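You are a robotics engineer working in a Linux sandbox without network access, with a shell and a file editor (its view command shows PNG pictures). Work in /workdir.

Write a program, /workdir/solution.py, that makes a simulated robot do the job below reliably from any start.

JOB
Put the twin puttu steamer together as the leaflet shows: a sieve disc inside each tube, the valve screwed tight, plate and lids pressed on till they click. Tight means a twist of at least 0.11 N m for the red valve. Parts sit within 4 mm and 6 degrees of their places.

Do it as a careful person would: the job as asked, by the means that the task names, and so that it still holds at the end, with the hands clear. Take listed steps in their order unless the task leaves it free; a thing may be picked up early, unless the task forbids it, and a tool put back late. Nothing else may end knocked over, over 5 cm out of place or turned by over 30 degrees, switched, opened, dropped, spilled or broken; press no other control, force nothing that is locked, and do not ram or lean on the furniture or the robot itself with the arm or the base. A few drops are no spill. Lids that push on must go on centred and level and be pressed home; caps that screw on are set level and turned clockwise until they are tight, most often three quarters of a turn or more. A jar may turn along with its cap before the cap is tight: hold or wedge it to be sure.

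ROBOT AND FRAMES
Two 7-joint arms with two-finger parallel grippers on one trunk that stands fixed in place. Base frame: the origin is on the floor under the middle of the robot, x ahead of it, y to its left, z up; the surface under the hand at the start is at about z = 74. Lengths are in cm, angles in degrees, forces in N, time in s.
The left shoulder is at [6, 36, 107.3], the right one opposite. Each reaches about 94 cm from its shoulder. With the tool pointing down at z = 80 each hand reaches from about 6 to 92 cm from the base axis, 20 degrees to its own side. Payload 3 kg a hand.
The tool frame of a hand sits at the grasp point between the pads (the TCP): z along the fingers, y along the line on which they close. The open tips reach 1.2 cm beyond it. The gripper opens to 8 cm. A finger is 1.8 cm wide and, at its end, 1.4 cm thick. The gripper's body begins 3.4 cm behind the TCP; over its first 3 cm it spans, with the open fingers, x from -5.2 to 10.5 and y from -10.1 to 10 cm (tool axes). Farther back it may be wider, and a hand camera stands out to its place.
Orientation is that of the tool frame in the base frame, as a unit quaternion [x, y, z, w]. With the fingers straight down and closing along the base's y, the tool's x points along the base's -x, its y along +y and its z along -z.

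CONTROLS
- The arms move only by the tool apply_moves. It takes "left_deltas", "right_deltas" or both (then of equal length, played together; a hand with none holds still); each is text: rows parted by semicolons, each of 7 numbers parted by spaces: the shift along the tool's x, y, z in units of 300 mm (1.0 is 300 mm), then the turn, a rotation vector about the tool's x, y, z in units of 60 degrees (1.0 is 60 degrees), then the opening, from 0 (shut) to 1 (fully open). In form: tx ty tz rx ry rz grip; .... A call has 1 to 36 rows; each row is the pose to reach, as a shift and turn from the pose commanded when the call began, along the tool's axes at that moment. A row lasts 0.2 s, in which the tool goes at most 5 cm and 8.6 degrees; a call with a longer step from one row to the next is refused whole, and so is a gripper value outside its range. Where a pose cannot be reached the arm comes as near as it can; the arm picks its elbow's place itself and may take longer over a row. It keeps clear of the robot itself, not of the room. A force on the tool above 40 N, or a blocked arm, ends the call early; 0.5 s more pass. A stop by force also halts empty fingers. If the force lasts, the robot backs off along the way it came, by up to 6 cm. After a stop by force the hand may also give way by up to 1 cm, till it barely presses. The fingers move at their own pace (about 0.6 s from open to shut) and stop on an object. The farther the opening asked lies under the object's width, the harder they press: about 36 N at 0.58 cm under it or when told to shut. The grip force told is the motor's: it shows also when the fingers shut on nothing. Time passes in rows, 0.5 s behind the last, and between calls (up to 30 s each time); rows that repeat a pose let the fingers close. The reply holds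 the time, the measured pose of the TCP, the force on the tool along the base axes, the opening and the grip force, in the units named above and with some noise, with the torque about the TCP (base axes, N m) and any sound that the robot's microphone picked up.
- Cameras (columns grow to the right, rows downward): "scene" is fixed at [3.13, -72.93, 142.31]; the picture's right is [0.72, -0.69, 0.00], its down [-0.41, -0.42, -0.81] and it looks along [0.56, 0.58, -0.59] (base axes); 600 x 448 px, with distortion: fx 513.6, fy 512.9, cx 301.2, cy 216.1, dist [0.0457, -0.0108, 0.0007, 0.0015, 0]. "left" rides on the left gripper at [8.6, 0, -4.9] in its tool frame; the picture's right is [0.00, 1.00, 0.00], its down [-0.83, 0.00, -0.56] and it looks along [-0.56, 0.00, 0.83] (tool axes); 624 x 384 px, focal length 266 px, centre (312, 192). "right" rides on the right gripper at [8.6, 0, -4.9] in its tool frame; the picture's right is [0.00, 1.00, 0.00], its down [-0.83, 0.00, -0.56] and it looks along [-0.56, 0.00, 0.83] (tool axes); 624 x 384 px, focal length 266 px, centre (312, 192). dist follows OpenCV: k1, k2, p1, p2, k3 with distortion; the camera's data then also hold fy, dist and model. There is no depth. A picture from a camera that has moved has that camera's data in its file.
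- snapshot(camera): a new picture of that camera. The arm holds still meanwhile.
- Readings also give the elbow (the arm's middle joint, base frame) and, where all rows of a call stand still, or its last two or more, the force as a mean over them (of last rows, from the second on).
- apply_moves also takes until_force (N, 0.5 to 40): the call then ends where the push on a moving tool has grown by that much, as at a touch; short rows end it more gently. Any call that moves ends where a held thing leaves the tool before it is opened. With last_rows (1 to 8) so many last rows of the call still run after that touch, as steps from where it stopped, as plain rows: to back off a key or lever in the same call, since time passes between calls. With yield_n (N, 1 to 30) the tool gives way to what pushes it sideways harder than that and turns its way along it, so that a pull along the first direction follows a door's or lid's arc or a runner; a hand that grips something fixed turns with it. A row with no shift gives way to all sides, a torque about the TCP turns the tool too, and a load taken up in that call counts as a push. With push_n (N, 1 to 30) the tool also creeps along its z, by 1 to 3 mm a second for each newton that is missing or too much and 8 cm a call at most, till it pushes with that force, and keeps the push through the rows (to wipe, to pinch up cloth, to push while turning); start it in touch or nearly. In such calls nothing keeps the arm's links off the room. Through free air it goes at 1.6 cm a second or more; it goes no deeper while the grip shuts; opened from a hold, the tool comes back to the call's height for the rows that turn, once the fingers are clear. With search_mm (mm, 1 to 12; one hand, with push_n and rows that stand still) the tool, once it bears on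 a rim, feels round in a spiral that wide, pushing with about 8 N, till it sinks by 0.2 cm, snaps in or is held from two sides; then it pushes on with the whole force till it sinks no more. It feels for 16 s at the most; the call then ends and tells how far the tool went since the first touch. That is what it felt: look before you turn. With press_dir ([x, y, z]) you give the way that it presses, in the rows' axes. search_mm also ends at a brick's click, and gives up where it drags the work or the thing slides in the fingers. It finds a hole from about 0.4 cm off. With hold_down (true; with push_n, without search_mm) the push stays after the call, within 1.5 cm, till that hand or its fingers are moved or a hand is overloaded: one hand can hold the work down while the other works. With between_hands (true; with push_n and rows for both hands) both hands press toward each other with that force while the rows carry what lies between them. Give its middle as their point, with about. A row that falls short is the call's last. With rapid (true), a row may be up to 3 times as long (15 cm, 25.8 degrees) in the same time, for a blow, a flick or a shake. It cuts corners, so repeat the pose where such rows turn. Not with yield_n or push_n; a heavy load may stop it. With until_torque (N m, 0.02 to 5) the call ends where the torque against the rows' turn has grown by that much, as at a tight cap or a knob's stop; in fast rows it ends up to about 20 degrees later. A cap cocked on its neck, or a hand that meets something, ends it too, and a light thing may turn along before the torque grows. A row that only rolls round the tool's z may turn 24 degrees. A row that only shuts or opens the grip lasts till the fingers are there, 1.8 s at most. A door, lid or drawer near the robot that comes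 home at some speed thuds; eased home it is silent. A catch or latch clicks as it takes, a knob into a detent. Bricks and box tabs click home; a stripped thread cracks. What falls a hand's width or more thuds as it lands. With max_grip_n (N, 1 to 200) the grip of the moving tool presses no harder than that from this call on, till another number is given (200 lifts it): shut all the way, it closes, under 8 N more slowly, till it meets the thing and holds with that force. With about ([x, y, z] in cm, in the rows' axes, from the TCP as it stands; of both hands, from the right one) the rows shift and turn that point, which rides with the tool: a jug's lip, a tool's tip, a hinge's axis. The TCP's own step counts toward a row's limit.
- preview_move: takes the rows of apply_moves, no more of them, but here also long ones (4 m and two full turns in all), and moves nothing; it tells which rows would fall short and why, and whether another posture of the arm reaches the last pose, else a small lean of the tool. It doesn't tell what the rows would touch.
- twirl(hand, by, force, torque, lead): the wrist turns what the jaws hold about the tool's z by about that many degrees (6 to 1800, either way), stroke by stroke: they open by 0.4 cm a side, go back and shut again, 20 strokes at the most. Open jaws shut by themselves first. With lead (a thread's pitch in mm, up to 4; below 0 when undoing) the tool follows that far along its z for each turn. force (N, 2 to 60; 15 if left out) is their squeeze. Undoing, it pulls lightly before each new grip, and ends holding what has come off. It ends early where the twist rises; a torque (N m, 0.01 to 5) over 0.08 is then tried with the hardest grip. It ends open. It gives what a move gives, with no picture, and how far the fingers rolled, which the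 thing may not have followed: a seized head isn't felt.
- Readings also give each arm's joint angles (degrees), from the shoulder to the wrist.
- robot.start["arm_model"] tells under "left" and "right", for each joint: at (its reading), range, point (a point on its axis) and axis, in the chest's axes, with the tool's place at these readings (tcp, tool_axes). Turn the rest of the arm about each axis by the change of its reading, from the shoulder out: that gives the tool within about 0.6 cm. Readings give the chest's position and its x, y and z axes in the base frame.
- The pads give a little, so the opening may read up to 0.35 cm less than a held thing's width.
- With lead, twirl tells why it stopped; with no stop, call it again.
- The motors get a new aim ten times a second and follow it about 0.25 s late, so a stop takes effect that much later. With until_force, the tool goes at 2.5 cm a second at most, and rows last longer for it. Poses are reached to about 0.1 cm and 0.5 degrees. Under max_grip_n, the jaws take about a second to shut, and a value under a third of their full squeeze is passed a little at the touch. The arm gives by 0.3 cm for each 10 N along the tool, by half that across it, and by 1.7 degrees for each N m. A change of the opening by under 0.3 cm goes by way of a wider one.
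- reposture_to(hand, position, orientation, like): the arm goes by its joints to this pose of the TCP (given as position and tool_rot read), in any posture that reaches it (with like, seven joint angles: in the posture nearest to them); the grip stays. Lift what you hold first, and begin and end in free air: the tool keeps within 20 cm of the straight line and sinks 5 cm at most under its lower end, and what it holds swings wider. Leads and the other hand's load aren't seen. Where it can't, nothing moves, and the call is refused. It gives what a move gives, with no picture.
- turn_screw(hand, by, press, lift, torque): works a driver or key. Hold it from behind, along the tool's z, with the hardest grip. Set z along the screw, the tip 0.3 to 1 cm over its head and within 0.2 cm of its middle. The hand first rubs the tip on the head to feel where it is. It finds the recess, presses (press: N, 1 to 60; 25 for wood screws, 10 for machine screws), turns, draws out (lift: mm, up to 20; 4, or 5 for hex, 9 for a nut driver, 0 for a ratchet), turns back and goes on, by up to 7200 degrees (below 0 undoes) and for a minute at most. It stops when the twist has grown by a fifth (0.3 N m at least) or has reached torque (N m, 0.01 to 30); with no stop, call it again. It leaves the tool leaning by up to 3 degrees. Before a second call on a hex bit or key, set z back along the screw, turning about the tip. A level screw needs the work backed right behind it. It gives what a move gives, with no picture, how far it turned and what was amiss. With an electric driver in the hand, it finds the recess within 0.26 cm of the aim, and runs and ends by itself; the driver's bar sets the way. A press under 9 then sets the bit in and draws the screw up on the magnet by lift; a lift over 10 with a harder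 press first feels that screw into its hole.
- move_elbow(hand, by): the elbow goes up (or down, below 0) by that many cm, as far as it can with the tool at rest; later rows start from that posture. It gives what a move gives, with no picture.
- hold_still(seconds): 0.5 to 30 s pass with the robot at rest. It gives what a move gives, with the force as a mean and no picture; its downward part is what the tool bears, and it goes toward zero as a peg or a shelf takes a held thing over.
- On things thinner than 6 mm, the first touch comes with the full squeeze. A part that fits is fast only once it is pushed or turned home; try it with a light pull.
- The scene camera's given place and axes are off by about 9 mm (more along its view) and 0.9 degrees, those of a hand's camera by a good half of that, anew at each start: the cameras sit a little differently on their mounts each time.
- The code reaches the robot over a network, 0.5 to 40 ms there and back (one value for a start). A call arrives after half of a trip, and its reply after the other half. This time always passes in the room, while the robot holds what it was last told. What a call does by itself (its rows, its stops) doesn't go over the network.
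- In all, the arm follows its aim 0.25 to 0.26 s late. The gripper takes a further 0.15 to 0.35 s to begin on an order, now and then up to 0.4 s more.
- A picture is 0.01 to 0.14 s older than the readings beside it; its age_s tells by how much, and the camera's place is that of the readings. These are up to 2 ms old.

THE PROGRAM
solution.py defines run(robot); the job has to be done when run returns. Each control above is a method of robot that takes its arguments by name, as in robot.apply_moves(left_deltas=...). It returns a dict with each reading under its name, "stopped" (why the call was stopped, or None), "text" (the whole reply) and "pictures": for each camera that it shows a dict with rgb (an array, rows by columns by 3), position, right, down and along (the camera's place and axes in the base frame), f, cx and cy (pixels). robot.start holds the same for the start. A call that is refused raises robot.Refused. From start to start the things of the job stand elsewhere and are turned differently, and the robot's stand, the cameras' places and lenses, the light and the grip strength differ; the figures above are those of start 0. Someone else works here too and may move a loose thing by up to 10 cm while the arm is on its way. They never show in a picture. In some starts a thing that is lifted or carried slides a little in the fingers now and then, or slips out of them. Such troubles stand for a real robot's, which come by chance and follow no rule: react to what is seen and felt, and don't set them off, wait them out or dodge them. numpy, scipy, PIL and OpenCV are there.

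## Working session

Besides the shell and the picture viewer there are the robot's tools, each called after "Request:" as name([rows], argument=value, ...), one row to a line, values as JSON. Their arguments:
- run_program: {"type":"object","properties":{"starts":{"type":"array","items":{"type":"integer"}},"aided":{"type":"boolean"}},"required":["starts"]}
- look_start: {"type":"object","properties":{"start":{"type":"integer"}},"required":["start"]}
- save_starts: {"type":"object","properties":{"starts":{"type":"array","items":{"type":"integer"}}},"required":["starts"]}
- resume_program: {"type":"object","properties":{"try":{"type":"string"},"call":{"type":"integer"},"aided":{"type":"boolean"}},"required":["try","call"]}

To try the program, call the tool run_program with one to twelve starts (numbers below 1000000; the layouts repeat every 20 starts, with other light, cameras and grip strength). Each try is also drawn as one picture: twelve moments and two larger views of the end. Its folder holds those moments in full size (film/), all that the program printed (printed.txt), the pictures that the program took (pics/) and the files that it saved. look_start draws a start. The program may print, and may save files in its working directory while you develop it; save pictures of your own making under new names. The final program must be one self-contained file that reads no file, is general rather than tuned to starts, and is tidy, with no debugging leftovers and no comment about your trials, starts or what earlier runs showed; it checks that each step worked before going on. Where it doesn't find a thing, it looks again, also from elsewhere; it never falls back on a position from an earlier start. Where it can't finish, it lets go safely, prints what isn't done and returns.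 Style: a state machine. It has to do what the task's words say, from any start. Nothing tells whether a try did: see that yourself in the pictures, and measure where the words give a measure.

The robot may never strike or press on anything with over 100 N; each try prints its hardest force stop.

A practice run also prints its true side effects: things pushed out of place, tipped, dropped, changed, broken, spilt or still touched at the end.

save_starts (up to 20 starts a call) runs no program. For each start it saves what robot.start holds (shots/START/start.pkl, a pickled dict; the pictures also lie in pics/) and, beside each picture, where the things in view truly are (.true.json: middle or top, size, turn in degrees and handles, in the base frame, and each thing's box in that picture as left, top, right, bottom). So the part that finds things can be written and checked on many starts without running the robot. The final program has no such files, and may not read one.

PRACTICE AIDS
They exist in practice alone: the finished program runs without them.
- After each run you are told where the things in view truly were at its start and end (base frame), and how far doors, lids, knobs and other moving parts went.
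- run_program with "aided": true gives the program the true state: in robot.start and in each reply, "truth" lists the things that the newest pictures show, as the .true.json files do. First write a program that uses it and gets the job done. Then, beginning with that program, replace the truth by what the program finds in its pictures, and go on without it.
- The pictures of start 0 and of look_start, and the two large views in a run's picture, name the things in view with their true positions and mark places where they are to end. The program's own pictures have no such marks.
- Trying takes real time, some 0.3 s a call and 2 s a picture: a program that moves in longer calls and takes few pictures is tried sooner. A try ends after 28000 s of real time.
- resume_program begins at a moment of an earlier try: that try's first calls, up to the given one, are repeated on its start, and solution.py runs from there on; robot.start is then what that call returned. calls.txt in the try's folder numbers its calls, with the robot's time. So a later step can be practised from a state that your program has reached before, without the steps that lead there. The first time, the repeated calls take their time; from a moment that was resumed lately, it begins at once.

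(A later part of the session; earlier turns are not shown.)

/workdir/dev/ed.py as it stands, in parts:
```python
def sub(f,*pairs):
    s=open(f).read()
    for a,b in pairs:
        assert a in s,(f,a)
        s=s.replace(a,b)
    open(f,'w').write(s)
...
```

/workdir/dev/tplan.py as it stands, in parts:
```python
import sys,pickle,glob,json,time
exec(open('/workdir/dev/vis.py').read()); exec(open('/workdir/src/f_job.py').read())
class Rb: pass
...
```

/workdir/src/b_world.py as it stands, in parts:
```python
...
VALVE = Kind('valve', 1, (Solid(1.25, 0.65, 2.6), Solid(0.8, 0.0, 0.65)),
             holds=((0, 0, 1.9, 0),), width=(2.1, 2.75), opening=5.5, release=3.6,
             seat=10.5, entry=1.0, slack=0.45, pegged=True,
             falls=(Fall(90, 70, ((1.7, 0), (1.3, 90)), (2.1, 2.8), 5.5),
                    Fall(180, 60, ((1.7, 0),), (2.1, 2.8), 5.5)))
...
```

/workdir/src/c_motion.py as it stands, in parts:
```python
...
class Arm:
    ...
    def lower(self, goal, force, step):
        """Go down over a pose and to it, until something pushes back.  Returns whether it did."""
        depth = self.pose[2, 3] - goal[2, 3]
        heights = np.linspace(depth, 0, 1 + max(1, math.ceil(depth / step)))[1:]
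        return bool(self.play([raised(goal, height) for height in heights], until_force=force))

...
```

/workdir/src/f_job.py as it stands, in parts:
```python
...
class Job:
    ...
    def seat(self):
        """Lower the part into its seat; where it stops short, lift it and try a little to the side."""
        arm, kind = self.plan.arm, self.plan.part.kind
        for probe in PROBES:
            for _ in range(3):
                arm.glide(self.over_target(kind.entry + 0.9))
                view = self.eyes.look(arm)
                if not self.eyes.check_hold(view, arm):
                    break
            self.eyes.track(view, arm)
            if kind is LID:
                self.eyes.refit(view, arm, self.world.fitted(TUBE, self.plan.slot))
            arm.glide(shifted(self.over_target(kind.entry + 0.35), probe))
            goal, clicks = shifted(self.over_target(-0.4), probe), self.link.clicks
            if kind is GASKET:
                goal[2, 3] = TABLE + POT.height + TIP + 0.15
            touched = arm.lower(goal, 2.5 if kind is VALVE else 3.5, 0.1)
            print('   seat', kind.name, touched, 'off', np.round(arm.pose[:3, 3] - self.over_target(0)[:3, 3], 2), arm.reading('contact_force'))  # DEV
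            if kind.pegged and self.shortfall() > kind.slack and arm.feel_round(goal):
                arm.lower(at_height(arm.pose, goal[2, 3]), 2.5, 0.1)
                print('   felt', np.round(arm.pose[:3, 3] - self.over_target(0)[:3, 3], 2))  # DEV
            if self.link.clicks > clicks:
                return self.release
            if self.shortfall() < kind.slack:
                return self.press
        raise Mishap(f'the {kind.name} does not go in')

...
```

```bash
cd /workdir; cat src/e_edges.py src/e_find.py
```

```text
# ------------------------------------------------------------------ edges in pictures

# An edge's colour says how its inner side differs from its outer one, as weights for the
# differences of log brightness, log red/green and log green/blue.
COLOURS = {'grey': (0, -6.5, 0), 'pale': (1.5, -6.5, 0), 'dark': (-2.5, 0, 0), 'red': (0, 3.0, -1.5),
           'orange': (0, 3.0, 1.5), 'brass': (0, 0, 3.5), 'any': (0, 0, 0), 'line': (0, 0, 0)}

# A ring is the corner between a flat face (looking up, 1, or down, -1) and a round wall (an
# inner wall has a negative radius).  It shows with its face, with its wall, or as an outline.
Ring = namedtuple('Ring', 'radius z face shows colour at', defaults=((0.0, 0.0),))
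Flanks = namedtuple('Flanks', 'radius low high colour at', defaults=((0.0, 0.0),))
Straight = namedtuple('Straight', 'start end inward colour')


def outline(radius, low, high, colour, at=(0.0, 0.0)):
    return [Ring(radius, high, 1, 'outline', colour, at), Ring(radius, low, -1, 'outline', colour, at),
            Flanks(radius, low, high, colour, at)]


def handle_edges(side):
    return [Straight((side * 12.15, -1.7, 6.44), (side * 12.15, 1.7, 6.44), (-side, 0, 0), 'grey')] + [
        Straight((side * 9.4, y, 6.4), (side * 11.6, y, 6.4), (0, -y, 0), 'grey') for y in (-2.37, 2.37)]


EDGES = {
    POT: [Ring(8.21, 9.55, 1, 'face', 'grey'), Ring(-7.56, 9.39, 1, 'wall', 'any'),
          *handle_edges(1), *handle_edges(-1)],
    GASKET: [Ring(8.22, 1.44, 1, 'face', 'orange'), Ring(-7.02, 1.43, 1, 'outline', 'orange'),
             Ring(-6.96, 0.02, -1, 'outline', 'orange')],
    PLATE: [Ring(8.21, 1.47, 1, 'face', 'grey'), *outline(0.35, 1.55, 2.65, 'brass', NIPPLE),
            *(Ring(3.0, 3.61, 1, 'face', 'line', at) for at in SOCKETS),
            *(Flanks(0.42, 1.5, 2.4, 'brass', at) for at in SOCKETS)],
    VALVE: [Ring(1.2, 2.56, 1, 'outline', 'red'), Ring(1.2, 2.62, 1, 'wall', 'any'),
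            Ring(1.27, 0.67, -1, 'outline', 'red'), Flanks(1.29, 0.7, 2.5, 'red'), Ring(0.8, 0.0, -1, 'outline', 'red')],
    SIEVE: [Ring(2.2, 0.31, 1, 'face', 'pale'), Ring(2.2, 0.0, -1, 'wall', 'any'),
            Ring(0.79, 3.46, 1, 'face', 'pale'), Flanks(0.8, 0.5, 3.4, 'any')],
    TUBE: [Ring(2.52, 13.51, 1, 'face', 'line'), Ring(2.61, 10.56, 1, 'wall', 'dark'),
           Ring(2.7, 6.13, -1, 'wall', 'dark'), Flanks(2.72, 6.2, 10.4, 'dark')],
    LID: [Ring(2.83, 1.08, 1, 'face', 'grey'), *outline(1.0, 1.86, 2.93, 'dark')],
    LEAFLET: [Straight((0, -20, 0), (0, 20, 0), (1, 0, 1.7), 'grey'),
              *(Straight((0, y, 0), (9.2, y, 16), (0, -y, 0), 'grey') for y in (-21, 21))],
}

FALLEN_EDGES = {
    VALVE: outline(1.27, 0.67, 2.58, 'red') + outline(0.8, 0.0, 0.65, 'red')[1:],
    SIEVE: outline(2.2, 0.0, 0.33, 'any') + outline(0.8, 0.35, 3.48, 'pale'),
    TUBE: [Ring(2.55, 0.0, -1, 'outline', 'pale'), Flanks(2.55, 0.0, 6.1, 'pale'), *EDGES[TUBE][1:],
           Ring(2.55, 13.5, 1, 'outline', 'pale'), Flanks(2.55, 10.55, 13.5, 'pale')],
    LID: [Ring(2.98, 0.0, -1, 'face', 'pale'), Ring(2.83, 1.08, 1, 'outline', 'pale'), *EDGES[LID][1:]],
}

Samples = namedtuple('Samples', 'points normals weights line plain')


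class Camera:
    """A hand's camera: where it is said to sit on the tool, and how far off that is."""

    def __init__(self, picture, tool):
        self.mount = inverse(tool) @ self.stated(picture)
        self.error = np.eye(4)

    @staticmethod
    def stated(picture):
        frame = pose(picture['position'])
        frame[:3, :3] = Rotation.from_matrix(np.column_stack([picture[k] for k in ('right', 'down', 'along')])).as_matrix()
        return frame


class View:
    """One picture of a hand's camera."""

    def __init__(self, picture, camera, opening):
        self.camera, self.opening = camera, opening
        self.stated = camera.stated(picture)
        self.tool = self.stated @ inverse(camera.mount)
        self.focal, self.centre = picture['f'], np.array([picture['cx'], picture['cy']]) - 0.5
        self.size = np.array(picture['rgb'].shape[1::-1])
        self.rgb = picture['rgb']
        self.blurred = {}

    @property
    def pose(self):
        return self.stated @ self.camera.error

    def distance(self, part):
        return np.linalg.norm(self.pose[:3, 3] - carry(part.pose, part.kind.height * UP))

    def image(self, blur, stride=1):
        """Planes: the root of red, green and blue, then log brightness, log red/green and log green/blue."""
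        if blur not in self.blurred:
            rgb = cv2.GaussianBlur(self.rgb.astype(np.float32), (0, 0), blur)[::stride, ::stride] + 6
            red, green, blue = np.log(rgb).transpose(2, 0, 1)
            self.blurred[blur] = np.sqrt(rgb), np.dstack([np.log(rgb.mean(axis=2)), red - green, green - blue])
        return self.blurred[blur]

    def pixels(self, points):
        local = carry(inverse(self.pose), points)
        return local[..., :2] / np.maximum(local[..., 2:], 0.1) * self.focal + self.centre

    def inside(self, pixels, margin=3):
        return ((pixels > margin) & (pixels < self.size - 1 - margin)).all(axis=-1)

    def behind_fingers(self, points):
        frame = inverse(self.tool)
        start, eye = carry(frame, points)[..., None, :], carry(frame, self.pose[:3, 3])
        low, high = (np.array(corners) for corners in zip(*finger_boxes(self.opening)))
        ray = eye - start + 1e-9
        one, other = (low - 0.12 - start) / ray, (high + 0.12 - start) / ray
        enter, leave = np.minimum(one, other).max(axis=-1), np.maximum(one, other).min(axis=-1)
        return (np.maximum(enter, 0) < np.minimum(leave, 1)).any(axis=-1)

    def shows(self, points):
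        return self.inside(self.pixels(points)) & ~self.behind_fingers(points)

    def hidden(self, points, part, margin):
        """Which points a part hides, taken to be larger by the margin."""
        frame = inverse(part.pose)
        local, eye = carry(frame, points), carry(frame, self.pose[:3, 3])
        ray = eye - local + 1e-9
        hidden = np.zeros(len(points), bool)
        for solid in part.kind.solids:
            ends = np.sort((np.array([[solid.low - margin], [solid.high + margin]]) - local[:, 2]) / ray[:, 2], axis=0)
            first, last = np.clip(ends, 0, 1)
            flat = local[:, :2] - solid.at
            nearest = np.clip(-(flat * ray[:, :2]).sum(axis=1) / (ray[:, :2] ** 2).sum(axis=1), first, last)
            radii = [np.hypot(*(flat + share[:, None] * ray[:, :2]).T) for share in (nearest, first, last)]
            hidden |= (first < last) & (radii[0] < solid.radius + margin) & (np.maximum(*radii[1:]) > solid.bore - margin)
        return hidden

    def trace(self, edge, eye, spacing):
        """Points, tangents and inward directions along an edge, in its part's frame."""
        if isinstance(edge, Straight):
            start, end = np.array(edge.start, float), np.array(edge.end, float)
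            points = np.linspace(start, end, 2 + int(np.linalg.norm(end - start) / spacing))
            return points, unit(end - start) + 0 * points, unit(np.array(edge.inward, float)) + 0 * points
        centre = np.array([*edge.at, 0.0])
        if isinstance(edge, Flanks):
            away = np.hypot(*(eye - centre)[:2])
            heights = np.linspace(edge.low, edge.high, 3 + int((edge.high - edge.low) / spacing))[1:-1]
            if away < edge.radius + 0.25 * abs(eye[2] - edge.high):
                heights = heights[:0]
            turn = math.atan2(*(eye - centre)[1::-1]) + np.repeat([-1, 1], len(heights)) * math.acos(min(edge.radius / away, 1))
            out = np.column_stack([np.cos(turn), np.sin(turn), 0 * turn])
            return centre + edge.radius * out + np.outer(np.tile(heights, 2), UP), UP + 0 * out, -out
        turn = np.linspace(0, 2 * math.pi, int(np.clip(6.3 * abs(edge.radius) / spacing, 12, 120)), endpoint=False)
        out = np.column_stack([np.cos(turn), np.sin(turn), 0 * turn])
        points = centre + abs(edge.radius) * out + edge.z * UP
        wall, face = out * np.sign(edge.radius), edge.face * UP + 0 * out
        sees_wall, sees_face = (((eye - points) * normal).sum(axis=1) > 0 for normal in (wall, face))
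        shown, inward = {'face': (sees_face, -wall), 'wall': (sees_wall, -face),
                         'outline': (sees_wall ^ sees_face, -wall - face)}[edge.shows]
        return points[shown], np.cross(UP, out)[shown], inward[shown]

    def samples(self, part, others=(), spacing=3.0):
        """The points on a part's edges that this picture should show, some pixels apart."""
        eye = carry(inverse(part.pose), self.pose[:3, 3])
        edges = (FALLEN_EDGES if part.fall else EDGES)[part.kind]
        traces = [self.trace(edge, eye, spacing * np.linalg.norm(eye) / self.focal) for edge in edges]
        points, tangents, inward = (np.vstack(column) for column in zip(*traces))
        colours = np.array([edge.colour for edge, trace in zip(edges, traces) for _ in trace[0]])
        here, ahead, within = (self.pixels(carry(part.pose, points + 0.02 * step)) for step in (0, tangents, inward))
        normals = unit((ahead - here)[:, ::-1] * (1, -1))
        normals *= np.sign(((within - here) * normals).sum(axis=1, keepdims=True))
        points = carry(part.pose, points)
        keep = ~self.hidden(points, part, -0.08)
        for other in others:
            if other is not part and apart(other.pose, part.pose) < 22:
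                keep &= ~self.hidden(points, other, 0.12)
        weights = np.array([COLOURS[colour] for colour in colours]).reshape(-1, 3)
        return Samples(points[keep], normals[keep], weights[keep], (colours == 'line')[keep],
                       ~weights.any(axis=1)[keep])

    def respond(self, pixels, samples, blur=0.6):
        """How much the picture looks like each sample's edge at these pixels (rows of them): 0 to 1."""
        stride = max(1, round(blur * 0.8))
        roots, logs = self.image(blur, stride)

        def at(image, offset):
            place = (pixels + offset * samples.normals).astype(np.float32) / stride
            return cv2.remap(image, place, None, cv2.INTER_LINEAR, borderMode=cv2.BORDER_REPLICATE)
        reach = 0.5 + blur
        strength = np.linalg.norm(at(roots, reach) - at(roots, -reach), axis=-1)
        inner, outer = at(logs, 2 * reach), at(logs, -2 * reach)
        if samples.line.any():
            middle = at(roots, 0).mean(axis=-1)
            one, other = (middle - at(roots, side * 1.5 * reach).mean(axis=-1) for side in (1, -1))
            strength = np.where(samples.line, np.maximum(0, one + other + np.minimum(one, other)), strength)
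        match = np.clip(((inner - outer) * samples.weights).sum(axis=-1), 0, 1)
        return strength ** 2 / (strength ** 2 + 1.0), np.where(samples.plain, 0.8, 0.25 + 0.75 * match), strength


def scores(views, parts, shifts, others=(), coarse=0.0):
    """How well the parts' edges show in the views, for each shift of the parts: 0 to 1."""
    total, count = np.zeros(len(shifts)), np.zeros(len(shifts))
    for view, part in itertools.product(views, parts):
        least = 0.33 * coarse * view.focal / view.distance(part)
        blur = next((blur for blur in (0.6, 1.2, 2.2) if blur > least), 4.0)
        samples = view.samples(part, [*parts, *others], 2.5 + 2 * blur)
        points = samples.points + shifts[:, None]
        pixels = view.pixels(points)
        shown = view.inside(pixels) & ~view.behind_fingers(samples.points + shifts.mean(axis=0))
        if shown.any():
            clear, match, _ = view.respond(pixels, samples, blur)
            total += (clear * match * shown).sum(axis=1)
            count += shown.sum(axis=1)
    return total / (count + 6)


def grid(reach, step):
    line = np.arange(-round(reach / step), round(reach / step) + 1) * step
    return np.array([(x, y, 0.0) for x in line for y in line if math.hypot(x, y) < reach + step / 2])


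def matches(view, part, others, window):
    """The part's edge points, each with how far off along its normal the picture has it, and a weight."""
    samples = view.samples(part, others)
    pixels = view.pixels(samples.points)
    shown = view.shows(samples.points)
    if not shown.any():
        return np.zeros((0, 3)), np.zeros((0, 2)), np.zeros(0), np.zeros(0)
    offsets = np.arange(-round(2 * window) - 1, round(2 * window) + 2) / 2
    clear, match, strength = view.respond(pixels + offsets[:, None, None] * samples.normals, samples)
    peak = (strength[1:-1] >= strength[:-2]) & (strength[1:-1] > strength[2:])
    merit = peak * (clear * match * np.sqrt(strength) * np.exp(-0.5 * (offsets[:, None] / window) ** 2))[1:-1]
    best, column = merit.argmax(axis=0) + 1, np.arange(len(pixels))
    before, top, after = (strength[best + k, column] for k in (-1, 0, 1))
    offset = offsets[best] + 0.25 * np.clip((after - before) / np.maximum(2 * top - before - after, 1e-6), -1, 1)
    weight = (clear * match)[best, column] * peak.any(axis=0)
    return samples.points[shown], samples.normals[shown], offset[shown], weight[shown]


def nudge(step):
    """The small motion with these three shifts and three turns (radians)."""
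    frame = pose(step[:3])
    frame[:3, :3] = Rotation.from_rotvec(step[3:]).as_matrix()
    return frame


Body = namedtuple('Body', 'parts axes freedom')
SLIDES, TURNS, ANYHOW = (3, 3, 0, 0, 0, 0), (3, 3, 0, 0, 0, 20), (3, 3, 0.5, 8, 8, 20)
IN_HAND = (0.04, 0.04, 0.5, 3, 6, 0)


def fit(views, bodies, others=(), cameras=(), windows=(4, 3, 2, 1.5, 1.0)):
    """Move bodies (and correct cameras) till their edges lie on those in the views.

    A body is a group of parts that move as one.  Its freedom says how far it may be off along
    and about its axes.  Each window is how far, in pixels, an edge is looked for in one round.
    """
    spread = np.array([body.freedom for body in bodies] + [(0.5, 0.5, 0.5, 0.6, 0.6, 0.6)] * len(cameras), float)
    spread[:, 3:] = np.radians(spread[:, 3:])
    stiffness = 1 / np.maximum(spread.ravel(), 1e-7) ** 2
    moved = np.zeros(spread.shape)
    for k, camera in enumerate(cameras, len(bodies)):
        moved[k] = [*camera.error[:3, 3], *np.radians(turn_vector(camera.error))]
    everything = [part for body in bodies for part in body.parts] + list(others)
    for window in windows:
        rows, offsets, weights = [], [], []
        for view, (k, body) in itertools.product(views, enumerate(bodies)):
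            for part in body.parts:
                zoom = np.clip(25 / view.distance(part), 1.0, 2.5)
                points, normals, offset, weight = matches(view, part, everything, window * zoom)
                local = carry(inverse(view.pose), points)
                pull = np.column_stack([normals, -(normals * local[:, :2]).sum(axis=1) / local[:, 2]]) * view.focal / local[:, 2:]
                along = pull @ view.pose[:3, :3].T @ body.axes[:3, :3]
                row = np.zeros((len(points), *spread.shape))
                row[:, k] = np.hstack([along, np.cross(carry(inverse(body.axes), points), along)])
< truncated lines 268-283 >
...      for camera, camera_step in zip(cameras, step.reshape(spread.shape)[len(bodies):]):
            camera.error = camera.error @ nudge(camera_step)


# ------------------------------------------------------------------ finding things

SEEN = 0.45      # the least score of a thing that is there
FAINT = 0.27     # the same for one that is expected, but is partly hidden or is seen against bright metal
LOST = 0.2       # a held thing that scores less is not in the fingers as it was taken

Sighting = namedtuple('Sighting', 'score part')


def area(x_range, y_range, step):
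    return np.array([(x, y, TABLE) for x in np.arange(*x_range, step) for y in np.arange(*y_range, step)])


def score(views, parts, others=(), coarse=0.12):
    return scores(views, parts, np.zeros((1, 3)), others, coarse)[0]


def sighting(views, part, others):
    """A part with its score, which counts for less where no picture holds most of the part."""
    shown = [view.shows(view.samples(part).points) for view in views]
    share = max(some.sum() / max(len(some), 1) for some in shown)
    return Sighting(score(views, [part], others) * min(share / 0.6, 1), part)


def scan(views, kind, frame, spots, others, coarse):
    """The score of a part whose pose is this frame, shifted to each of the spots."""
    found = np.zeros(len(spots))
    _, cells = np.unique(np.floor(spots / (12, 12, 1)) @ (1, 1e3, 1e6), return_inverse=True)
    for cell in range(cells.max() + 1):
        middle = spots[cells == cell].mean(axis=0)
        found[cells == cell] = scores(views, [Part(kind, shifted(frame, middle))], spots[cells == cell] - middle,
                                      others, coarse)
    return found


def peaks(spots, values, count, spacing):
    """The numbers of the best spots that lie some way apart."""
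    values, chosen = values.copy(), []
    while len(chosen) < count and values.max() > 0:
        chosen.append(values.argmax())
        values[np.linalg.norm(spots - spots[chosen[-1]], axis=1) < spacing] = 0
    return chosen


def body(parts, freedom=None):
    """These parts as one body, free to move along and about the base's axes through the first of them."""
    first = parts[0]
    usual = ANYHOW if first.perched else SLIDES if first.kind.round and not first.fall else TURNS
    return Body(parts, pose(first.middle), freedom or usual)


def move(parts, motion):
    for part in parts:
        part.pose = motion @ part.pose


def turn_to_match(views, parts, turns, others=()):
    """Turn the parts together about the first one's axis by the best of these angles."""
    axes = pose(parts[0].middle)
    motions = [axes @ pose(yaw=turn) @ inverse(axes) for turn in turns]
    move(parts, max(motions, key=lambda motion: score(
        views, [Part(part.kind, motion @ part.pose) for part in parts], others, 0.6)))


def slide_to_match(views, parts, reach, others=()):
    """Shift the parts together to where they show best.  Returns how well that is."""
    shifts = grid(reach, reach / 5)
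    seen = scores(views, parts, shifts, others, reach / 2.5)
    move(parts, pose(shifts[seen.argmax()]))
    return seen.max()


def locate(views, parts, others, reach=0.7, freedom=None, least=SEEN):
    """Fit parts near where they are thought to be.  Returns whether they show; if not, they stay put."""
    before, top, motion = parts[0].pose, least - 0.12, None
    for slide in (False, True):
        if slide:
            slide_to_match(views, parts, reach, others)
        fit(views, [body(parts, freedom)], others)
        seen = score(views, parts, others)
        print('   locate', [part.kind.name for part in parts][:2], len(parts), 'score %.2f' % seen, np.round(parts[0].pose[:3, 3] - before[:3, 3], 2), 'turn %.1f' % gap(before, parts[0].pose)[1], 'SLID' * slide) if seen > top + .12 or not slide else 0  # DEV
        if seen > top + 0.12:
            top, motion = seen, parts[0].pose @ inverse(before)
        move(parts, before @ inverse(parts[0].pose))
    if motion is not None:
        move(parts, motion)
    return motion is not None


def sightings(views, kind, frames, spots, count, others=(), coarse=1.2):
    """The likeliest places among the spots for a thing of this kind that rests in one of these ways."""
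    values = np.array([scan(views, kind, frame, spots, others, coarse) for frame in frames])
    found = []
    for k in peaks(spots, values.max(axis=0), count, 2.5):
        ways = [Part(kind, shifted(frame, spots[k])) for frame in frames]
        ways.sort(key=lambda way: -slide_to_match(views, [way], 0.7, others))
        for part in ways[:4]:
            if kind in (POT, PLATE):
                fit(views, [body([part], SLIDES)], others, windows=(4, 3))
                turn_to_match(views, [part], np.arange(0, 180 if kind is POT else 360, 6), others)
            fit(views, [body([part])], others)
        found.append(clearest(sighting(views, part, others) for part in ways[:4]))
    return found


def strays(views, kind, spots, count, others, coarse=1.2):
    """As sightings, but for a part that may stand or lie in any way, and may rest on another thing."""
    ways = [[np.eye(4)]] + [[resting(kind, fall.lean, yaw, (0, 0, 0)) for yaw in (SPINS if fall.lean < 180 else (0,))]
                            for fall in kind.falls]
    found = [seen for frames in ways for seen in sightings(views, kind, frames, spots, count, others, coarse)]
    for _, part in list(found):
        perched = Part(kind, part.pose)
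        perched.perched = True
        fit(views, [body([perched])], others, windows=(12, 9, 7, 5, 4, 3, 2, 1.5, 1.0))
        found.append(Sighting(sighting(views, perched, others).score - 0.08, perched))
    return found


def clearest(found):
    return max(found, key=lambda seen: seen.score, default=None)


def best(found):
    """The part that was seen best, if it was seen at all."""
    top = clearest(found)
    return top.part if top and top.score >= SEEN else None


class Eyes:
    """Takes pictures with the hands' cameras and keeps the world in step with them."""
    WORK_AREA = (24, 96), (-66, 64)

    def __init__(self, link, world, arms):
        self.link, self.world = link, world
        self.cameras = {arm.name: Camera(link.readings['pictures'][arm.name], arm.pose) for arm in arms}

    def look(self, arm):
        picture = self.link.call('snapshot', camera=arm.name)['pictures'][arm.name]
        return View(picture, self.cameras[arm.name], arm.width)

    def spot_pot(self, views):
        """Find the pot roughly, view by view, since the cameras may not agree yet."""
        spots, found = area(*self.WORK_AREA, 1.0), []
        for view in views:
            well_shown = view.inside(view.pixels(spots + POT.height * UP), 30)
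            found += sightings([view], POT, [np.eye(4)], spots[well_shown], 2, coarse=2.0)
        self.world.pot = best(found)

    def calibrate(self, views, close_views):
        """Work out how the cameras sit on the hands from the pot seen from many sides."""
        pot, cameras = self.world.pot, list(self.cameras.values())
        for camera in cameras:
            camera.error = np.eye(4)
        fit(views + close_views, [body([pot], SLIDES)], cameras=cameras, windows=(20, 15, 11, 8, 6, 4, 3))
        turn_to_match(close_views, [pot], np.arange(0, 180, 4))
        fit(views + close_views, [body([pot])], cameras=cameras, windows=(3, 2, 1.5, 1.5))
        print('   calibrated', np.round([score([view], [pot]) for view in close_views], 2), *[np.round(np.r_[c.error[:3, 3], turn_vector(c.error)], 2) for c in cameras])  # DEV
        return all(score([view], [pot]) >= SEEN for view in close_views)

    def find_leaflet(self, views):
        frames = [pose(yaw=yaw) for yaw in range(-12, 13, 4)]
        found = best(sightings(views, LEAFLET, frames, area((66, 98), (-28, 28), 1.0), 4, coarse=2.5))
        self.world.leaflet = found and Leaflet(found.pose)

    def find_steamer(self, views):
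        steamer = self.world.steamer()
        if not locate(views, steamer, ()):
            slide_to_match(views, steamer, 11.0)
            slide_to_match(views, steamer, 2.5)
            turn_to_match(views, steamer, np.arange(-45, 46, 3))
            if not locate(views, steamer, ()):
                raise Mishap('the steamer is not to be seen')

    def table_spots(self, step):
        spots, leaflet = area(*self.WORK_AREA, step), self.world.leaflet
        spots = spots[Obstacles(self.world.steamer()).distance(spots) > -0.5]
        return spots[leaflet.distance(spots) > 1.2] if leaflet else spots

    def steamer_spots(self, kind, step):
        """Where a loose part may rest on the plate or at one of its seats."""
        world, spots = self.world, [np.zeros((0, 3))]
        if world.fitted(PLATE):
            spots.append(carry(world.fitted(PLATE).pose, grid(7.5, step) + (SIEVE.seat - PLATE.seat) * UP))
        if kind is world.next_kind():
            spots += [carry(world.seat(kind, slot), grid(1.5, step)) for slot in world.open_slots(kind)]
        return np.vstack(spots)

    def unexplained(self, views, spots):
        """Those spots on the table at which the pictures show neither its colour nor a known thing."""
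        points, votes = spots + 1.2 * UP, np.zeros(len(spots))
        for view in views:
            shown = view.shows(points)
            rays = points - view.pose[:3, 3]
            for thing in self.world.things():
                shown &= ~view.hidden(points - 1.2 * rays / rays[:, 2:], thing, 0.4)
            if shown.any():
                columns, rows = view.pixels(points[shown]).round().astype(int).T
                redness = view.image(1.2)[1][rows, columns, 1]
                votes[shown] += np.where(np.abs(redness - np.median(redness)) > 0.12, 1, -2)
        return spots[votes > 0]

    def adopt(self, found):
        """Note the parts that were seen best, as far as they are missing.  Returns whether none is now."""
        world = self.world
        for seen, part in sorted(found, key=lambda seen: -seen.score):
            taken = any(np.linalg.norm(part.middle - other.middle) < 2.0 for other in world.parts if other.kind is part.kind
                        or other.slot is None)
            print('   ', part.kind.name, '%.2f' % seen, np.round(part.middle, 1), 'tilt %.0f' % tilt(part.pose), 'perched' * part.perched, taken) if seen > .36 else 0  # DEV
            if seen >= SEEN and world.missing(part.kind) and not taken:
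                slots = world.open_slots(part.kind) if part.kind is world.next_kind() else []
                part.slot = next((slot for slot in slots if world.sits(part, slot)), None)
                part.perched = part.slot is None and (part.perched or part.middle[2] > TABLE + 8)
                world.parts.append(part)
        return not any(world.missing(kind) for kind in ORDER)

    def find_loose(self, views):
        """Search the table for all parts that are not fitted.  Returns whether none is missing."""
        world = self.world
        world.parts = world.steamer()[1:]
        spots = self.table_spots(0.7)
        return self.adopt([seen for kind in ORDER if world.missing(kind) for seen in sightings(
            views, kind, [np.eye(4)], spots, world.missing(kind) + 4, world.steamer())])

    def find_strays(self, views, kind):
        spots = np.vstack([self.unexplained(views, self.table_spots(0.7)), self.steamer_spots(kind, 0.7)])
        if len(spots):
            self.adopt(strays(views, kind, spots, 5, self.world.things()))

    def examine(self, views, part):
        """Make out from close by how a part stands or lies."""
        self.world.parts.remove(part)
        spots = np.vstack([self.table_spots(0.4), self.steamer_spots(part.kind, 0.4)])
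        spots = spots[np.hypot(*(spots - part.middle)[:, :2].T) < 3.5]
        self.adopt([clearest(strays(views, part.kind, spots, 2, self.world.things(), 0.7))])

    def find(self, view, part, least=SEEN):
        """Fit a loose part that a hand is reaching for."""
        if not locate([view], [part], self.world.things(), 1.0, least=least):
            raise Mishap(f'the {part.kind.name} is no longer where it was')

    def check_hold(self, view, arm):
        """Fit the held part, which may have slid in the fingers.  Returns whether it has, by much."""
        tool, hold, before = arm.pose, arm.hold, arm.held()
        top = plainest = score([view], [before])
        print('   hold', arm.load.kind.name, 'was %.2f' % top)  # DEV
        for sink, swing in itertools.product((0.0, 0.5), (0, -8, 8, -16, 16)) if top < 0.48 else [(0.0, 0)]:
            part = Part(arm.load.kind, tool @ pose((0, 0, sink), lean=swing) @ hold)
            fit([view], [Body([part], tool, IN_HAND)], windows=(6, 4, 3, 2, 1.5, 1.0))
            seen, doubt = score([view], [part]), 0.01 * gap(before.pose, part.pose)[1]
            plainest = max(plainest, seen)
            if seen >= SEEN and seen - doubt > top + 0.04:
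                top, arm.hold = seen - doubt, inverse(tool) @ part.pose
                print('      SLID score %.2f' % seen, np.round(arm.hold[:3, 3] - hold[:3, 3], 2), np.round(turn_vector(arm.hold @ inverse(hold)), 1))  # DEV
        if plainest < LOST or gap(arm.taken @ arm.hold, arm.load.pose)[1] > 15:
            raise Mishap(f'the {arm.load.kind.name} has swung in the fingers')
        distance, angle = gap(hold, arm.hold)
        return distance > 0.25 or angle > 2.0

    def track(self, view, arm):
        """Fit the steamer next to what the arm holds, then the plate by itself with all that stands on it."""
        steamer = self.world.steamer()
        others = steamer + ([arm.held()] if arm.load else [])
        if not locate([view], steamer, others, least=FAINT):
            raise Mishap('the steamer is no longer where it was')
        plate = self.world.fitted(PLATE)
        if plate:
            before = plate.pose
            locate([view], [plate], others, freedom=(0.3, 0.3, 0.1, 0, 0, 2))
            move([part for part in steamer if part.kind in ORDER[2:]], plate.pose @ inverse(before))

    def refit(self, view, arm, part):
        """Fit one part of the steamer by itself."""
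        others = self.world.steamer() + ([arm.held()] if arm.load else [])
        if not locate([view], [part], others, 0.5, least=FAINT):
            raise Mishap(f'the {part.kind.name} does not show in its place')

    def is_home(self, views, part):
        """Whether a part shows in its seat; if so, note just where it is."""
        trial, others = Part(part.kind, part.pose), self.world.things([part, *self.world.loose()])
        seen = locate(views, [trial], others, 0.5, (1, 1, 0.5, 4, 4, 0 if part.kind.round else 10), FAINT)
        print('   home', part.kind.name, seen, np.round(trial.pose[:3, 3] - self.world.seat(part.kind, part.slot)[:3, 3], 2), 'tilt %.1f' % tilt(trial.pose))  # DEV
        return seen and self.world.sits(trial, part.slot) and locate(views, [part], others, 0.5, least=FAINT)
```

```bash
cd /workdir; python3 - <<'E'
import sys; sys.path.insert(0,'dev')
from ed import sub
sub('src/f_job.py',
 ("            touched = arm.lower(goal, 2.5 if kind is VALVE else 3.5, 0.1)\n            print('   seat', kind.name, touched, 'off'", "            arm.lower(goal, 2.5 if kind is VALVE else 3.5, 0.1)\n            print('   seat', kind.name, 'off'"))
E
cat > final.sh <<'E'
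#!/bin/sh
cd /workdir; cat src/a_base.py src/b_world.py src/c_motion.py src/d_plan.py src/e_edges.py src/e_find.py src/f_job.py | grep -v '# DEV' > solution.py
python3 - <<'P'
s=open('/workdir/solution.py').read().rstrip('\n')+'\n'; open('/workdir/solution.py','w').write(s)
P
python3 -m pyflakes solution.py; python3 -c "import solution"; wc solution.py; awk 'length>125' solution.py | wc -l
E
chmod +x final.sh; ./final.sh; grep -n "print(" solution.py
```

```text
 1757  9972 84954 solution.py
2
1342:                print(f'{state.__name__}: {mishap}')
1753:        print('Not done: ' + '; '.join(undone + self.faults) if undone or self.faults else 'The steamer is put together.')
python3.13: No module named pyflakes
```

Request:
run_program(starts=[100,101,102,103,104,105])

```text
start 100: the program ran to its end; ended at 493 s after 251 calls; force stops 0; side effects: none; picture: runs/027_start100/film.png
truly, at the start (base frame, cm): puttu pot middle [57.9, -3.6, 78.7], turned 176.0 degrees; orange gasket middle [69.8, -27.9, 74.8], turned -90.0 degrees; sieve disc middle [71.7, 38.9, 75.8], turned -94.0 degrees; puttu tube middle [50.4, -22.9, 80.7], turned -106.0 degrees; sieve disc middle [57.6, 38.2, 75.8], turned 147.0 degrees; puttu tube middle [67.6, -48.1, 80.7], turned -107.0 degrees; socket plate middle [61.4, 20.7, 75.8], turned -63.0 degrees; red valve middle [39.7, 10.1, 75.3], turned 168.0 degrees; tube lid middle [49.6, -35.8, 75.5], turned 179.0 degrees; tube lid middle [52.7, -51.5, 75.5], turned 128.0 degrees
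truly, at the end (base frame, cm): puttu pot middle [58.4, -3.9, 78.7], turned 173.0 degrees; orange gasket middle [58.4, -3.9, 83.0], turned -96.0 degrees; puttu tube middle [54.7, -3.4, 90.9], turned -86.0 degrees; puttu tube middle [62.2, -4.4, 90.9], turned -85.0 degrees; socket plate middle [58.4, -3.9, 84.4], turned -7.0 degrees; red valve middle [57.7, -9.6, 85.5], turned 151.0 degrees; tube lid middle [62.2, -4.4, 98.3], turned -158.0 degrees; tube lid middle [54.7, -3.4, 98.3], turned -180.0 degrees
The steamer is put together.

start 101: the program ran to its end; ended at 597 s after 303 calls; force stops 0; side effects: none; picture: runs/027_start101/film.png
truly, at the start (base frame, cm): puttu pot middle [65.8, -4.5, 78.7], turned -175.0 degrees; orange gasket middle [58.3, -33.8, 74.7], turned 0.0 degrees; sieve disc middle [30.0, 14.0, 75.8], turned 142.0 degrees; puttu tube middle [55.2, -48.2, 80.7], turned 12.0 degrees; sieve disc middle [55.7, 24.5, 75.8], turned -150.0 degrees; puttu tube middle [43.1, -56.3, 80.7], turned 91.0 degrees; socket plate middle [38.6, -4.6, 75.8], turned 90.0 degrees; red valve middle [69.6, 8.9, 75.3], turned 6.0 degrees; tube lid middle [34.3, -26.4, 75.5], turned -142.0 degrees; tube lid middle [63.5, -54.4, 75.5], turned 79.0 degrees
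truly, at the end (base frame, cm): puttu pot middle [66.0, -4.5, 78.7], turned -179.0 degrees; orange gasket middle [66.1, -4.5, 83.0], turned 19.0 degrees; puttu tube middle [62.2, -4.9, 90.9], turned 69.0 degrees; puttu tube middle [69.8, -4.2, 90.9], turned 143.0 degrees; socket plate middle [66.0, -4.5, 84.4], turned 4.0 degrees; red valve middle [66.4, -10.3, 85.5], turned 71.0 degrees; tube lid middle [62.2, -4.9, 98.3], turned -123.0 degrees; tube lid middle [69.8, -4.2, 98.3], turned 114.0 degrees
wedge_pot: the left fingers met something on their way down
approach: the sieve is no longer where it was
The steamer is put together.

start 102: the program ran to its end; ended at 561 s after 277 calls; force stops 0; side effects: none; picture: runs/027_start102/film.png
truly, at the start (base frame, cm): puttu pot middle [43.1, -10.2, 78.7], turned 36.0 degrees; orange gasket middle [73.8, -25.2, 74.8], turned -90.0 degrees; sieve disc middle [76.5, -11.2, 75.8], turned 127.0 degrees; puttu tube middle [63.5, 3.7, 80.7], turned -98.0 degrees; sieve disc middle [62.1, 38.0, 75.8], turned -80.0 degrees; puttu tube middle [68.1, -46.0, 80.7], turned 38.0 degrees; socket plate middle [64.6, 20.4, 75.8], turned 88.0 degrees; red valve middle [82.2, 31.7, 75.3], turned 55.0 degrees; tube lid middle [42.4, -38.9, 75.5], turned -56.0 degrees; tube lid middle [53.2, -32.6, 75.5], turned -6.0 degrees
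truly, at the end (base frame, cm): puttu pot middle [43.1, -10.3, 78.7], turned 33.0 degrees; orange gasket middle [43.1, -10.4, 83.0], turned -56.0 degrees; puttu tube middle [39.8, -12.4, 90.9], turned -126.0 degrees; puttu tube middle [46.3, -8.3, 90.9], turned 88.0 degrees; socket plate middle [43.1, -10.3, 84.4], turned 32.0 degrees; red valve middle [46.2, -15.2, 85.5], turned -1.0 degrees; tube lid middle [39.8, -12.4, 98.3], turned -24.0 degrees; tube lid middle [46.3, -8.3, 98.3], turned 26.0 degrees
approach: the sieve is no longer where it was
The steamer is put together.

start 103: the program ran to its end; ended at 502 s after 273 calls; force stops 0; side effects: none; picture: runs/027_start103/film.png
truly, at the start (base frame, cm): puttu pot middle [69.5, 12.5, 78.7], turned 79.0 degrees; orange gasket middle [79.1, -14.1, 74.8], turned -89.0 degrees; sieve disc middle [51.2, 20.7, 75.8], turned 106.0 degrees; puttu tube middle [64.4, -17.4, 80.7], turned -47.0 degrees; sieve disc middle [83.5, 43.8, 75.8], turned -113.0 degrees; puttu tube middle [76.5, -28.0, 80.7], turned -107.0 degrees; socket plate middle [53.3, 38.6, 75.8], turned -170.0 degrees; red valve middle [68.4, 33.0, 75.3], turned -109.0 degrees; tube lid middle [51.2, -23.9, 75.5], turned -74.0 degrees; tube lid middle [52.0, -33.8, 75.5], turned 138.0 degrees; leaflet middle [96.0, 7.8, 87.3], turned -89.0 degrees
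truly, at the end (base frame, cm): puttu pot middle [69.5, 12.5, 78.7], turned 79.0 degrees; orange gasket middle [69.4, 12.4, 83.5], turned -52.0 degrees; sieve disc middle [51.2, 20.7, 75.8], turned 106.0 degrees; puttu tube middle [64.4, -17.4, 80.7], turned -47.0 degrees; sieve disc middle [83.5, 43.8, 75.8], turned -113.0 degrees; puttu tube middle [76.5, -28.0, 80.7], turned -107.0 degrees; socket plate middle [53.3, 38.6, 75.8], turned -170.0 degrees; red valve middle [68.4, 33.0, 75.3], turned -109.0 degrees; tube lid middle [51.2, -23.9, 75.5], turned -74.0 degrees; tube lid middle [52.0, -33.8, 75.5], turned 138.0 degrees
release: the gasket does not sit in its place
take_stock: the steamer is not to be seen
take_stock: the steamer is not to be seen
take_stock: the steamer is not to be seen
take_stock: the steamer is not to be seen
take_stock: the steamer is not to be seen
take_stock: the steamer is not to be seen
take_stock: the steamer is not to be seen
take_stock: the steamer is not to be seen
take_stock: the steamer is not to be seen
take_stock: the steamer is not to be seen
take_stock: the steamer is not to be seen
take_stock: the steamer is not to be seen
take_stock: the steamer is not to be seen
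take_stock: the steamer is not to be seen
take_stock: the steamer is not to be seen
take_stock: the steamer is not to be seen
Not done: a gasket is not fitted; a plate is not fitted; a valve is not fitted; a sieve is not fitted; a tube is not fitted; a lid is not fitted; the valve is not tight

start 104: the program ran to its end; ended at 484 s after 243 calls; force stops 0; side effects: none; picture: runs/027_start104/film.png
truly, at the start (base frame, cm): puttu pot middle [63.8, -0.3, 78.7], turned 178.0 degrees; orange gasket middle [73.4, -24.5, 74.8], turned -86.0 degrees; sieve disc middle [83.0, 25.1, 75.8], turned -160.0 degrees; puttu tube middle [40.9, -3.5, 80.7], turned -5.0 degrees; sieve disc middle [42.4, 5.7, 75.8], turned 69.0 degrees; puttu tube middle [58.4, -23.4, 80.7], turned -180.0 degrees; socket plate middle [60.6, 23.1, 75.8], turned 163.0 degrees; red valve middle [54.3, 38.7, 75.3], turned -62.0 degrees; tube lid middle [69.8, -40.2, 75.5], turned 132.0 degrees; tube lid middle [52.9, -39.0, 75.5], turned 160.0 degrees
truly, at the end (base frame, cm): puttu pot middle [64.0, -0.6, 78.7], turned 176.0 degrees; orange gasket middle [64.0, -0.6, 83.0], turned -73.0 degrees; puttu tube middle [60.2, -0.3, 90.9], turned 1.0 degrees; puttu tube middle [67.9, -0.8, 90.9], turned 177.0 degrees; socket plate middle [64.0, -0.6, 84.4], turned -4.0 degrees; red valve middle [63.6, -6.4, 85.5], turned -97.0 degrees; tube lid middle [60.2, -0.3, 98.3], turned 158.0 degrees; tube lid middle [67.9, -0.8, 98.3], turned -174.0 degrees
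The steamer is put together.

start 105: the program ran to its end; ended at 501 s after 245 calls; force stops 0; side effects: none; picture: runs/027_start105/film.png
truly, at the start (base frame, cm): puttu pot middle [61.8, -13.2, 78.7], turned 87.0 degrees; orange gasket middle [82.7, -26.2, 74.8], turned -89.0 degrees; sieve disc middle [77.0, -10.0, 75.8], turned 13.0 degrees; puttu tube middle [51.7, -46.2, 80.7], turned -33.0 degrees; sieve disc middle [82.9, 13.5, 75.8], turned 163.0 degrees; puttu tube middle [86.1, -46.3, 80.7], turned -93.0 degrees; socket plate middle [49.4, 10.9, 75.8], turned -87.0 degrees; red valve middle [76.6, 21.7, 75.3], turned 38.0 degrees; tube lid middle [42.3, -27.2, 75.5], turned 1.0 degrees; tube lid middle [68.8, -31.1, 75.5], turned -4.0 degrees
truly, at the end (base frame, cm): puttu pot middle [61.5, -13.2, 78.7], turned 84.0 degrees; orange gasket middle [61.4, -13.1, 83.0], turned -53.0 degrees; puttu tube middle [61.0, -17.0, 90.9], turned 6.0 degrees; puttu tube middle [61.9, -9.4, 90.9], turned 170.0 degrees; socket plate middle [61.5, -13.2, 84.4], turned -97.0 degrees; red valve middle [55.7, -12.5, 85.5], turned 5.0 degrees; tube lid middle [61.9, -9.4, 98.3], turned 9.0 degrees; tube lid middle [61.0, -17.0, 98.3], turned 3.0 degrees
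The steamer is put together.
```

```bash
cd /workdir; ls runs/027_start103 runs/027_start103/pics | head -70; head -c 1500 runs/027_start103/calls.txt; cat dev/vis.py | head -80
```

```text
runs/027_start103:
calls.txt
film
film.png
pics
printed.txt
solution.py

runs/027_start103/pics:
000_left.json
000_left.png
000_right.json
000_right.png
000_scene.json
000_scene.png
002_left.json
002_left.png
005_left.json
005_left.png
007_left.json
007_left.png
010_right.json
010_right.png
012_right.json
012_right.png
015_right.json
015_right.png
019_left.json
019_left.png
021_left.json
021_left.png
024_left.json
024_left.png
026_left.json
026_left.png
031_right.json
031_right.png
034_right.json
034_right.png
036_right.json
036_right.png
041_right.json
041_right.png
043_right.json
043_right.png
048_right.json
048_right.png
051_right.json
051_right.png
053_right.json
053_right.png
059_right.json
059_right.png
063_left.json
063_left.png
065_left.json
065_left.png
068_left.json
068_left.png
070_right.json
070_right.png
072_right.json
072_right.png
075_right.json
075_right.png
080_left.json
080_left.png
082_left.json
082_left.png
085_left.json
1 2.8 s apply_moves
2 2.8 s snapshot
3 5.4 s apply_moves
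4 5.4 s snapshot
5 8.2 s apply_moves
6 8.2 s snapshot
7 12.4 s apply_moves
8 12.4 s snapshot
9 15.0 s apply_moves
10 15.1 s snapshot
11 17.8 s apply_moves
12 17.9 s snapshot
13 22.6 s apply_moves
14 26.4 s apply_moves
15 26.4 s snapshot
16 30.2 s apply_moves
17 30.2 s snapshot
18 34.5 s apply_moves
19 34.5 s snapshot
20 38.3 s apply_moves
21 38.3 s snapshot
22 41.7 s apply_moves
23 46.9 s apply_moves
24 47.0 s snapshot
25 52.2 s apply_moves
26 52.2 s snapshot
27 54.1 s apply_moves
28 54.1 s snapshot
29 59.3 s apply_moves
30 75.2 s apply_moves
31 75.2 s snapshot
32 77.0 s apply_moves
33 77.0 s snapshot
34 78.1 s apply_moves
35 80.2 s apply_moves
36 82.6 s apply_moves
37 82.6 s snapshot
38 89.2 s apply_moves
39 89.2 s snapshot
40 90.8 s apply_moves
41 90.9 s snapshot
42 91.9 s apply_moves
43 94.2 s apply_moves
44 95.8 s apply_moves
45 97.7 s apply_moves
46 97.8 s snapshot
47 103.4 s apply_moves
48 106.2 s apply_moves
49 106.2 s snapshot
50 108.8 s apply_moves
51 108.9 s snapshot
52 111.7 s apply_moves
53 111.7 s snapshot
54 114.5 s apply_moves
55 114.5 s snapshot
56 117.2 s apply_moves
57 117.2 s snapshot
58 120.0 s apply_moves
59 120.0 s snapshot
60 124.3 s apply_moves
61 128.1 s apply_moves
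62 130.9 s apply_moves
63 130.9 s snapshot
64 133.6 s apply_moves
65 133.6 s snapshot
66 136.4 s apply_moves
67 136.4 s snapshot
68 139.2 s apply_moves
69 139.2 s snapshot
70 141.8 s apply_moves
71 141.9 s snapshot
72 144.7 s apply_mexec(''.join(open('/workdir/src/'+f).read() for f in ['a_base.py','b_world.py','c_motion.py','d_plan.py','e_edges.py','e_find.py']))
exec(open('/workdir/dev/data.py').read())
import time,sys,os
np.set_printoptions(suppress=True,linewidth=200)
KINDS={k.name:k for k in (POT,)+ORDER}; BYT={NAMES[k]:v for k,v in KINDS.items()}
def cameras_of(start):
    d=pickle.load(open(f'/workdir/shots/{start%20}/start.pkl','rb')); out={}
    for a in('left','right'):
        t=pose(d[a+'_position']); t[:3,:3]=Rotation.from_quat(d[a+'_tool_rot']).as_matrix(); out[a]=Camera(d['pictures'][a],t)
    return out
def tpart(t):
    return Part(BYT[t['name']],pose((*t['centre'][:2],t['foot_top_z'][0]),t['yaw']))
def draw(view,parts,others=(),scale=3,crop=None,label=''):
    im=cv2.resize(view.rgb.astype(np.uint8),None,fx=scale,fy=scale,interpolation=cv2.INTER_CUBIC)
    for p in parts:
        P,N,O,W=matches(view,p,[o for o in list(parts)+list(others) if o is not p],1.5); uv=view.pixels(P)
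        for q,w,o in zip(uv,W,O): cv2.circle(im,tuple(np.round(((q+.5)*scale-.5)*16).astype(int)),16,(0,255,0) if w>.4 and abs(o)<1 else (255,0,255),-1,cv2.LINE_AA,4)
    if crop is not None:
        c=np.clip(view.pixels(np.array(crop[0])),np.array(crop[1:])/2,view.size-np.array(crop[1:])/2); x,y=((c-np.array(crop[1:])/2)*scale).astype(int); im=im[y:y+int(crop[2]*scale),x:x+int(crop[1]*scale)].copy()
    cv2.putText(im,label,(3,14),0,.5,(255,255,0),1); return im
def sheet(ims,cols,name='m'):
    H=max(i.shape[0] for i in ims);W=max(i.shape[1] for i in ims); o=np.zeros((H*((len(ims)+cols-1)//cols),W*cols,3),np.uint8)
    for k,i in enumerate(ims): o[H*(k//cols):H*(k//cols)+i.shape[0],W*(k%cols):W*(k%cols)+i.shape[1]]=i
    Image.fromarray(o).save(f'/workdir/view/{name}.png')
```

View /workdir/runs/027_start103/film.png

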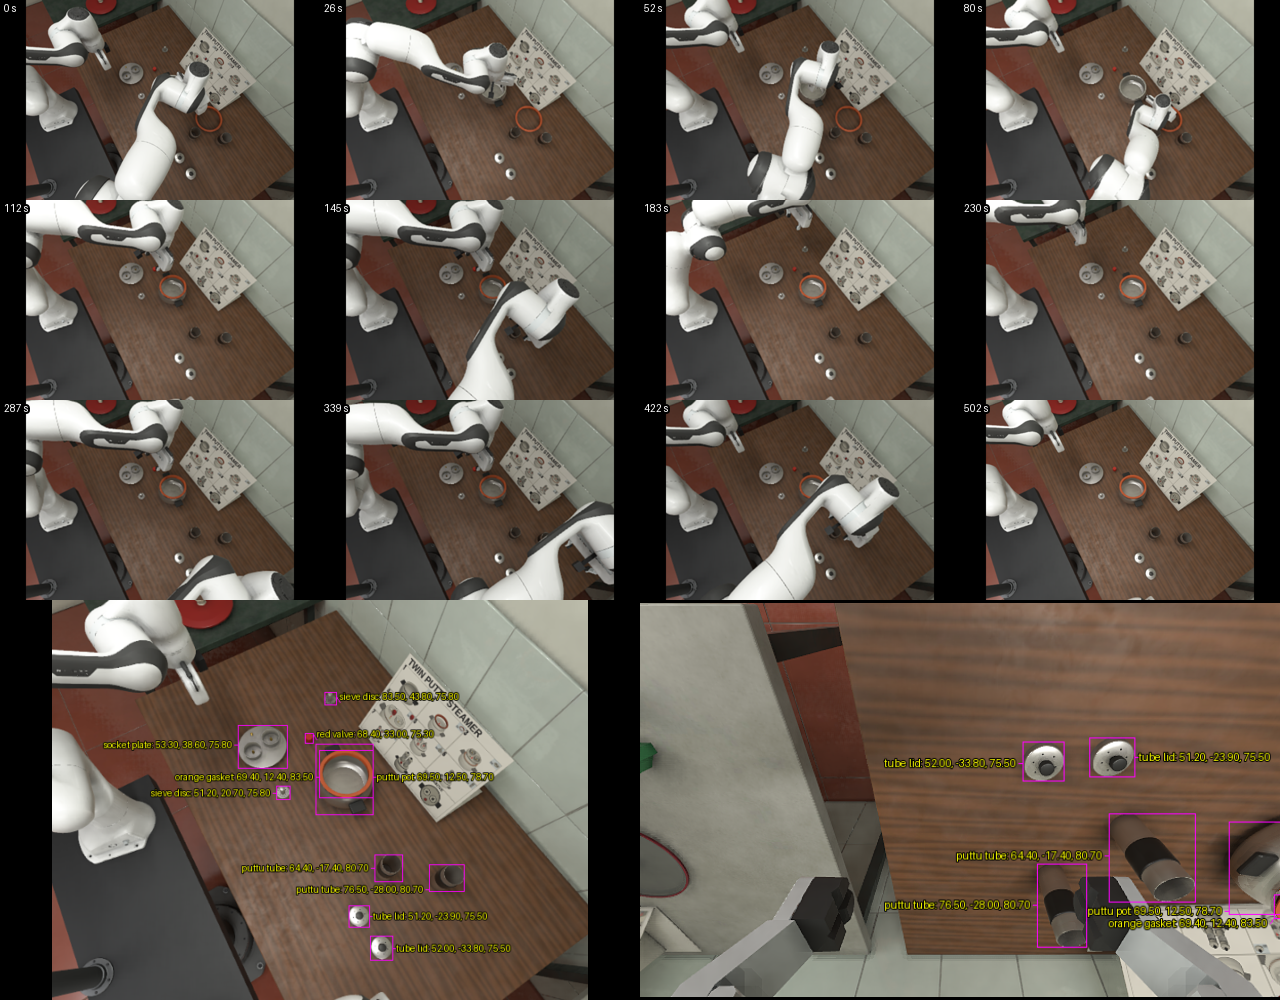

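```bash
cd /workdir; python3 - <<'E'
from PIL import Image
d='runs/027_start103/pics/'
fs=['051_right','053_right','059_right','068_left']
o=Image.new('RGB',(1248,768))
for k,f in enumerate(fs): o.paste(Image.open(d+f+'.png'),((k%2)*624,(k//2)*384))
o.save('view/m.png')
E
cat runs/027_start103/pics/059_right.json; cat dev/data.py
```

```text
{"position": [57.24, 9.94, 93.91], "right": [-0.7429, 0.6694, -0.0048], "down": [0.4564, 0.5118, 0.7278], "along": [0.4896, 0.5385, -0.6858], "f": 266.2, "cx": 312.0, "cy": 192.0, "age_s": 0.035}import pickle,glob,numpy as np,cv2
from PIL import Image
NAMES = {'pot': 'puttu pot', 'gasket': 'orange gasket', 'sieve': 'sieve disc', 'tube': 'puttu tube', 'plate': 'socket plate', 'valve': 'red valve', 'lid': 'tube lid'}
def shots(run):
    """list of dict(pic, cam, state, truth, w, index, e) for a run folder"""
    d=glob.glob(f'/workdir/runs/{run}')[0]; L=pickle.load(open(d+'/log.pkl','rb')); out=[]
    if 'tag' in L[0]: return [dict(pic=l['pic'],cam=l['cam'],state=l['tag'],truth=l['truth'],w=l['w'],index=i,e=None) for i,l in enumerate(L)]
    fs=sorted((f for f in glob.glob(d+'/pics/*.png') if '/000_' not in f),key=lambda f:int(f.split('/')[-1].split('_')[0])); w={'left':8,'right':8}; k=0
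    for i,e in enumerate(L):
        for a in w: w[a]=e['r'].get(a+'_gripper_width',w[a])
        if e['name']=='snapshot':
            c=e['kw']['camera']; out.append(dict(pic=dict(e['cam'],rgb=np.array(Image.open(fs[k]).convert('RGB'))),cam=c,state=e['state'],truth=e['r'].get('truth'),w=w[c],index=i+1,e=e)); k+=1
    return out
def alltruth(S):
    T=[]
    for s in S: T+=[t for t in s['truth'] if not any(u['name']==t['name'] and np.linalg.norm(np.subtract(u['centre'],t['centre']))<2 for u in T)]
    return T
```

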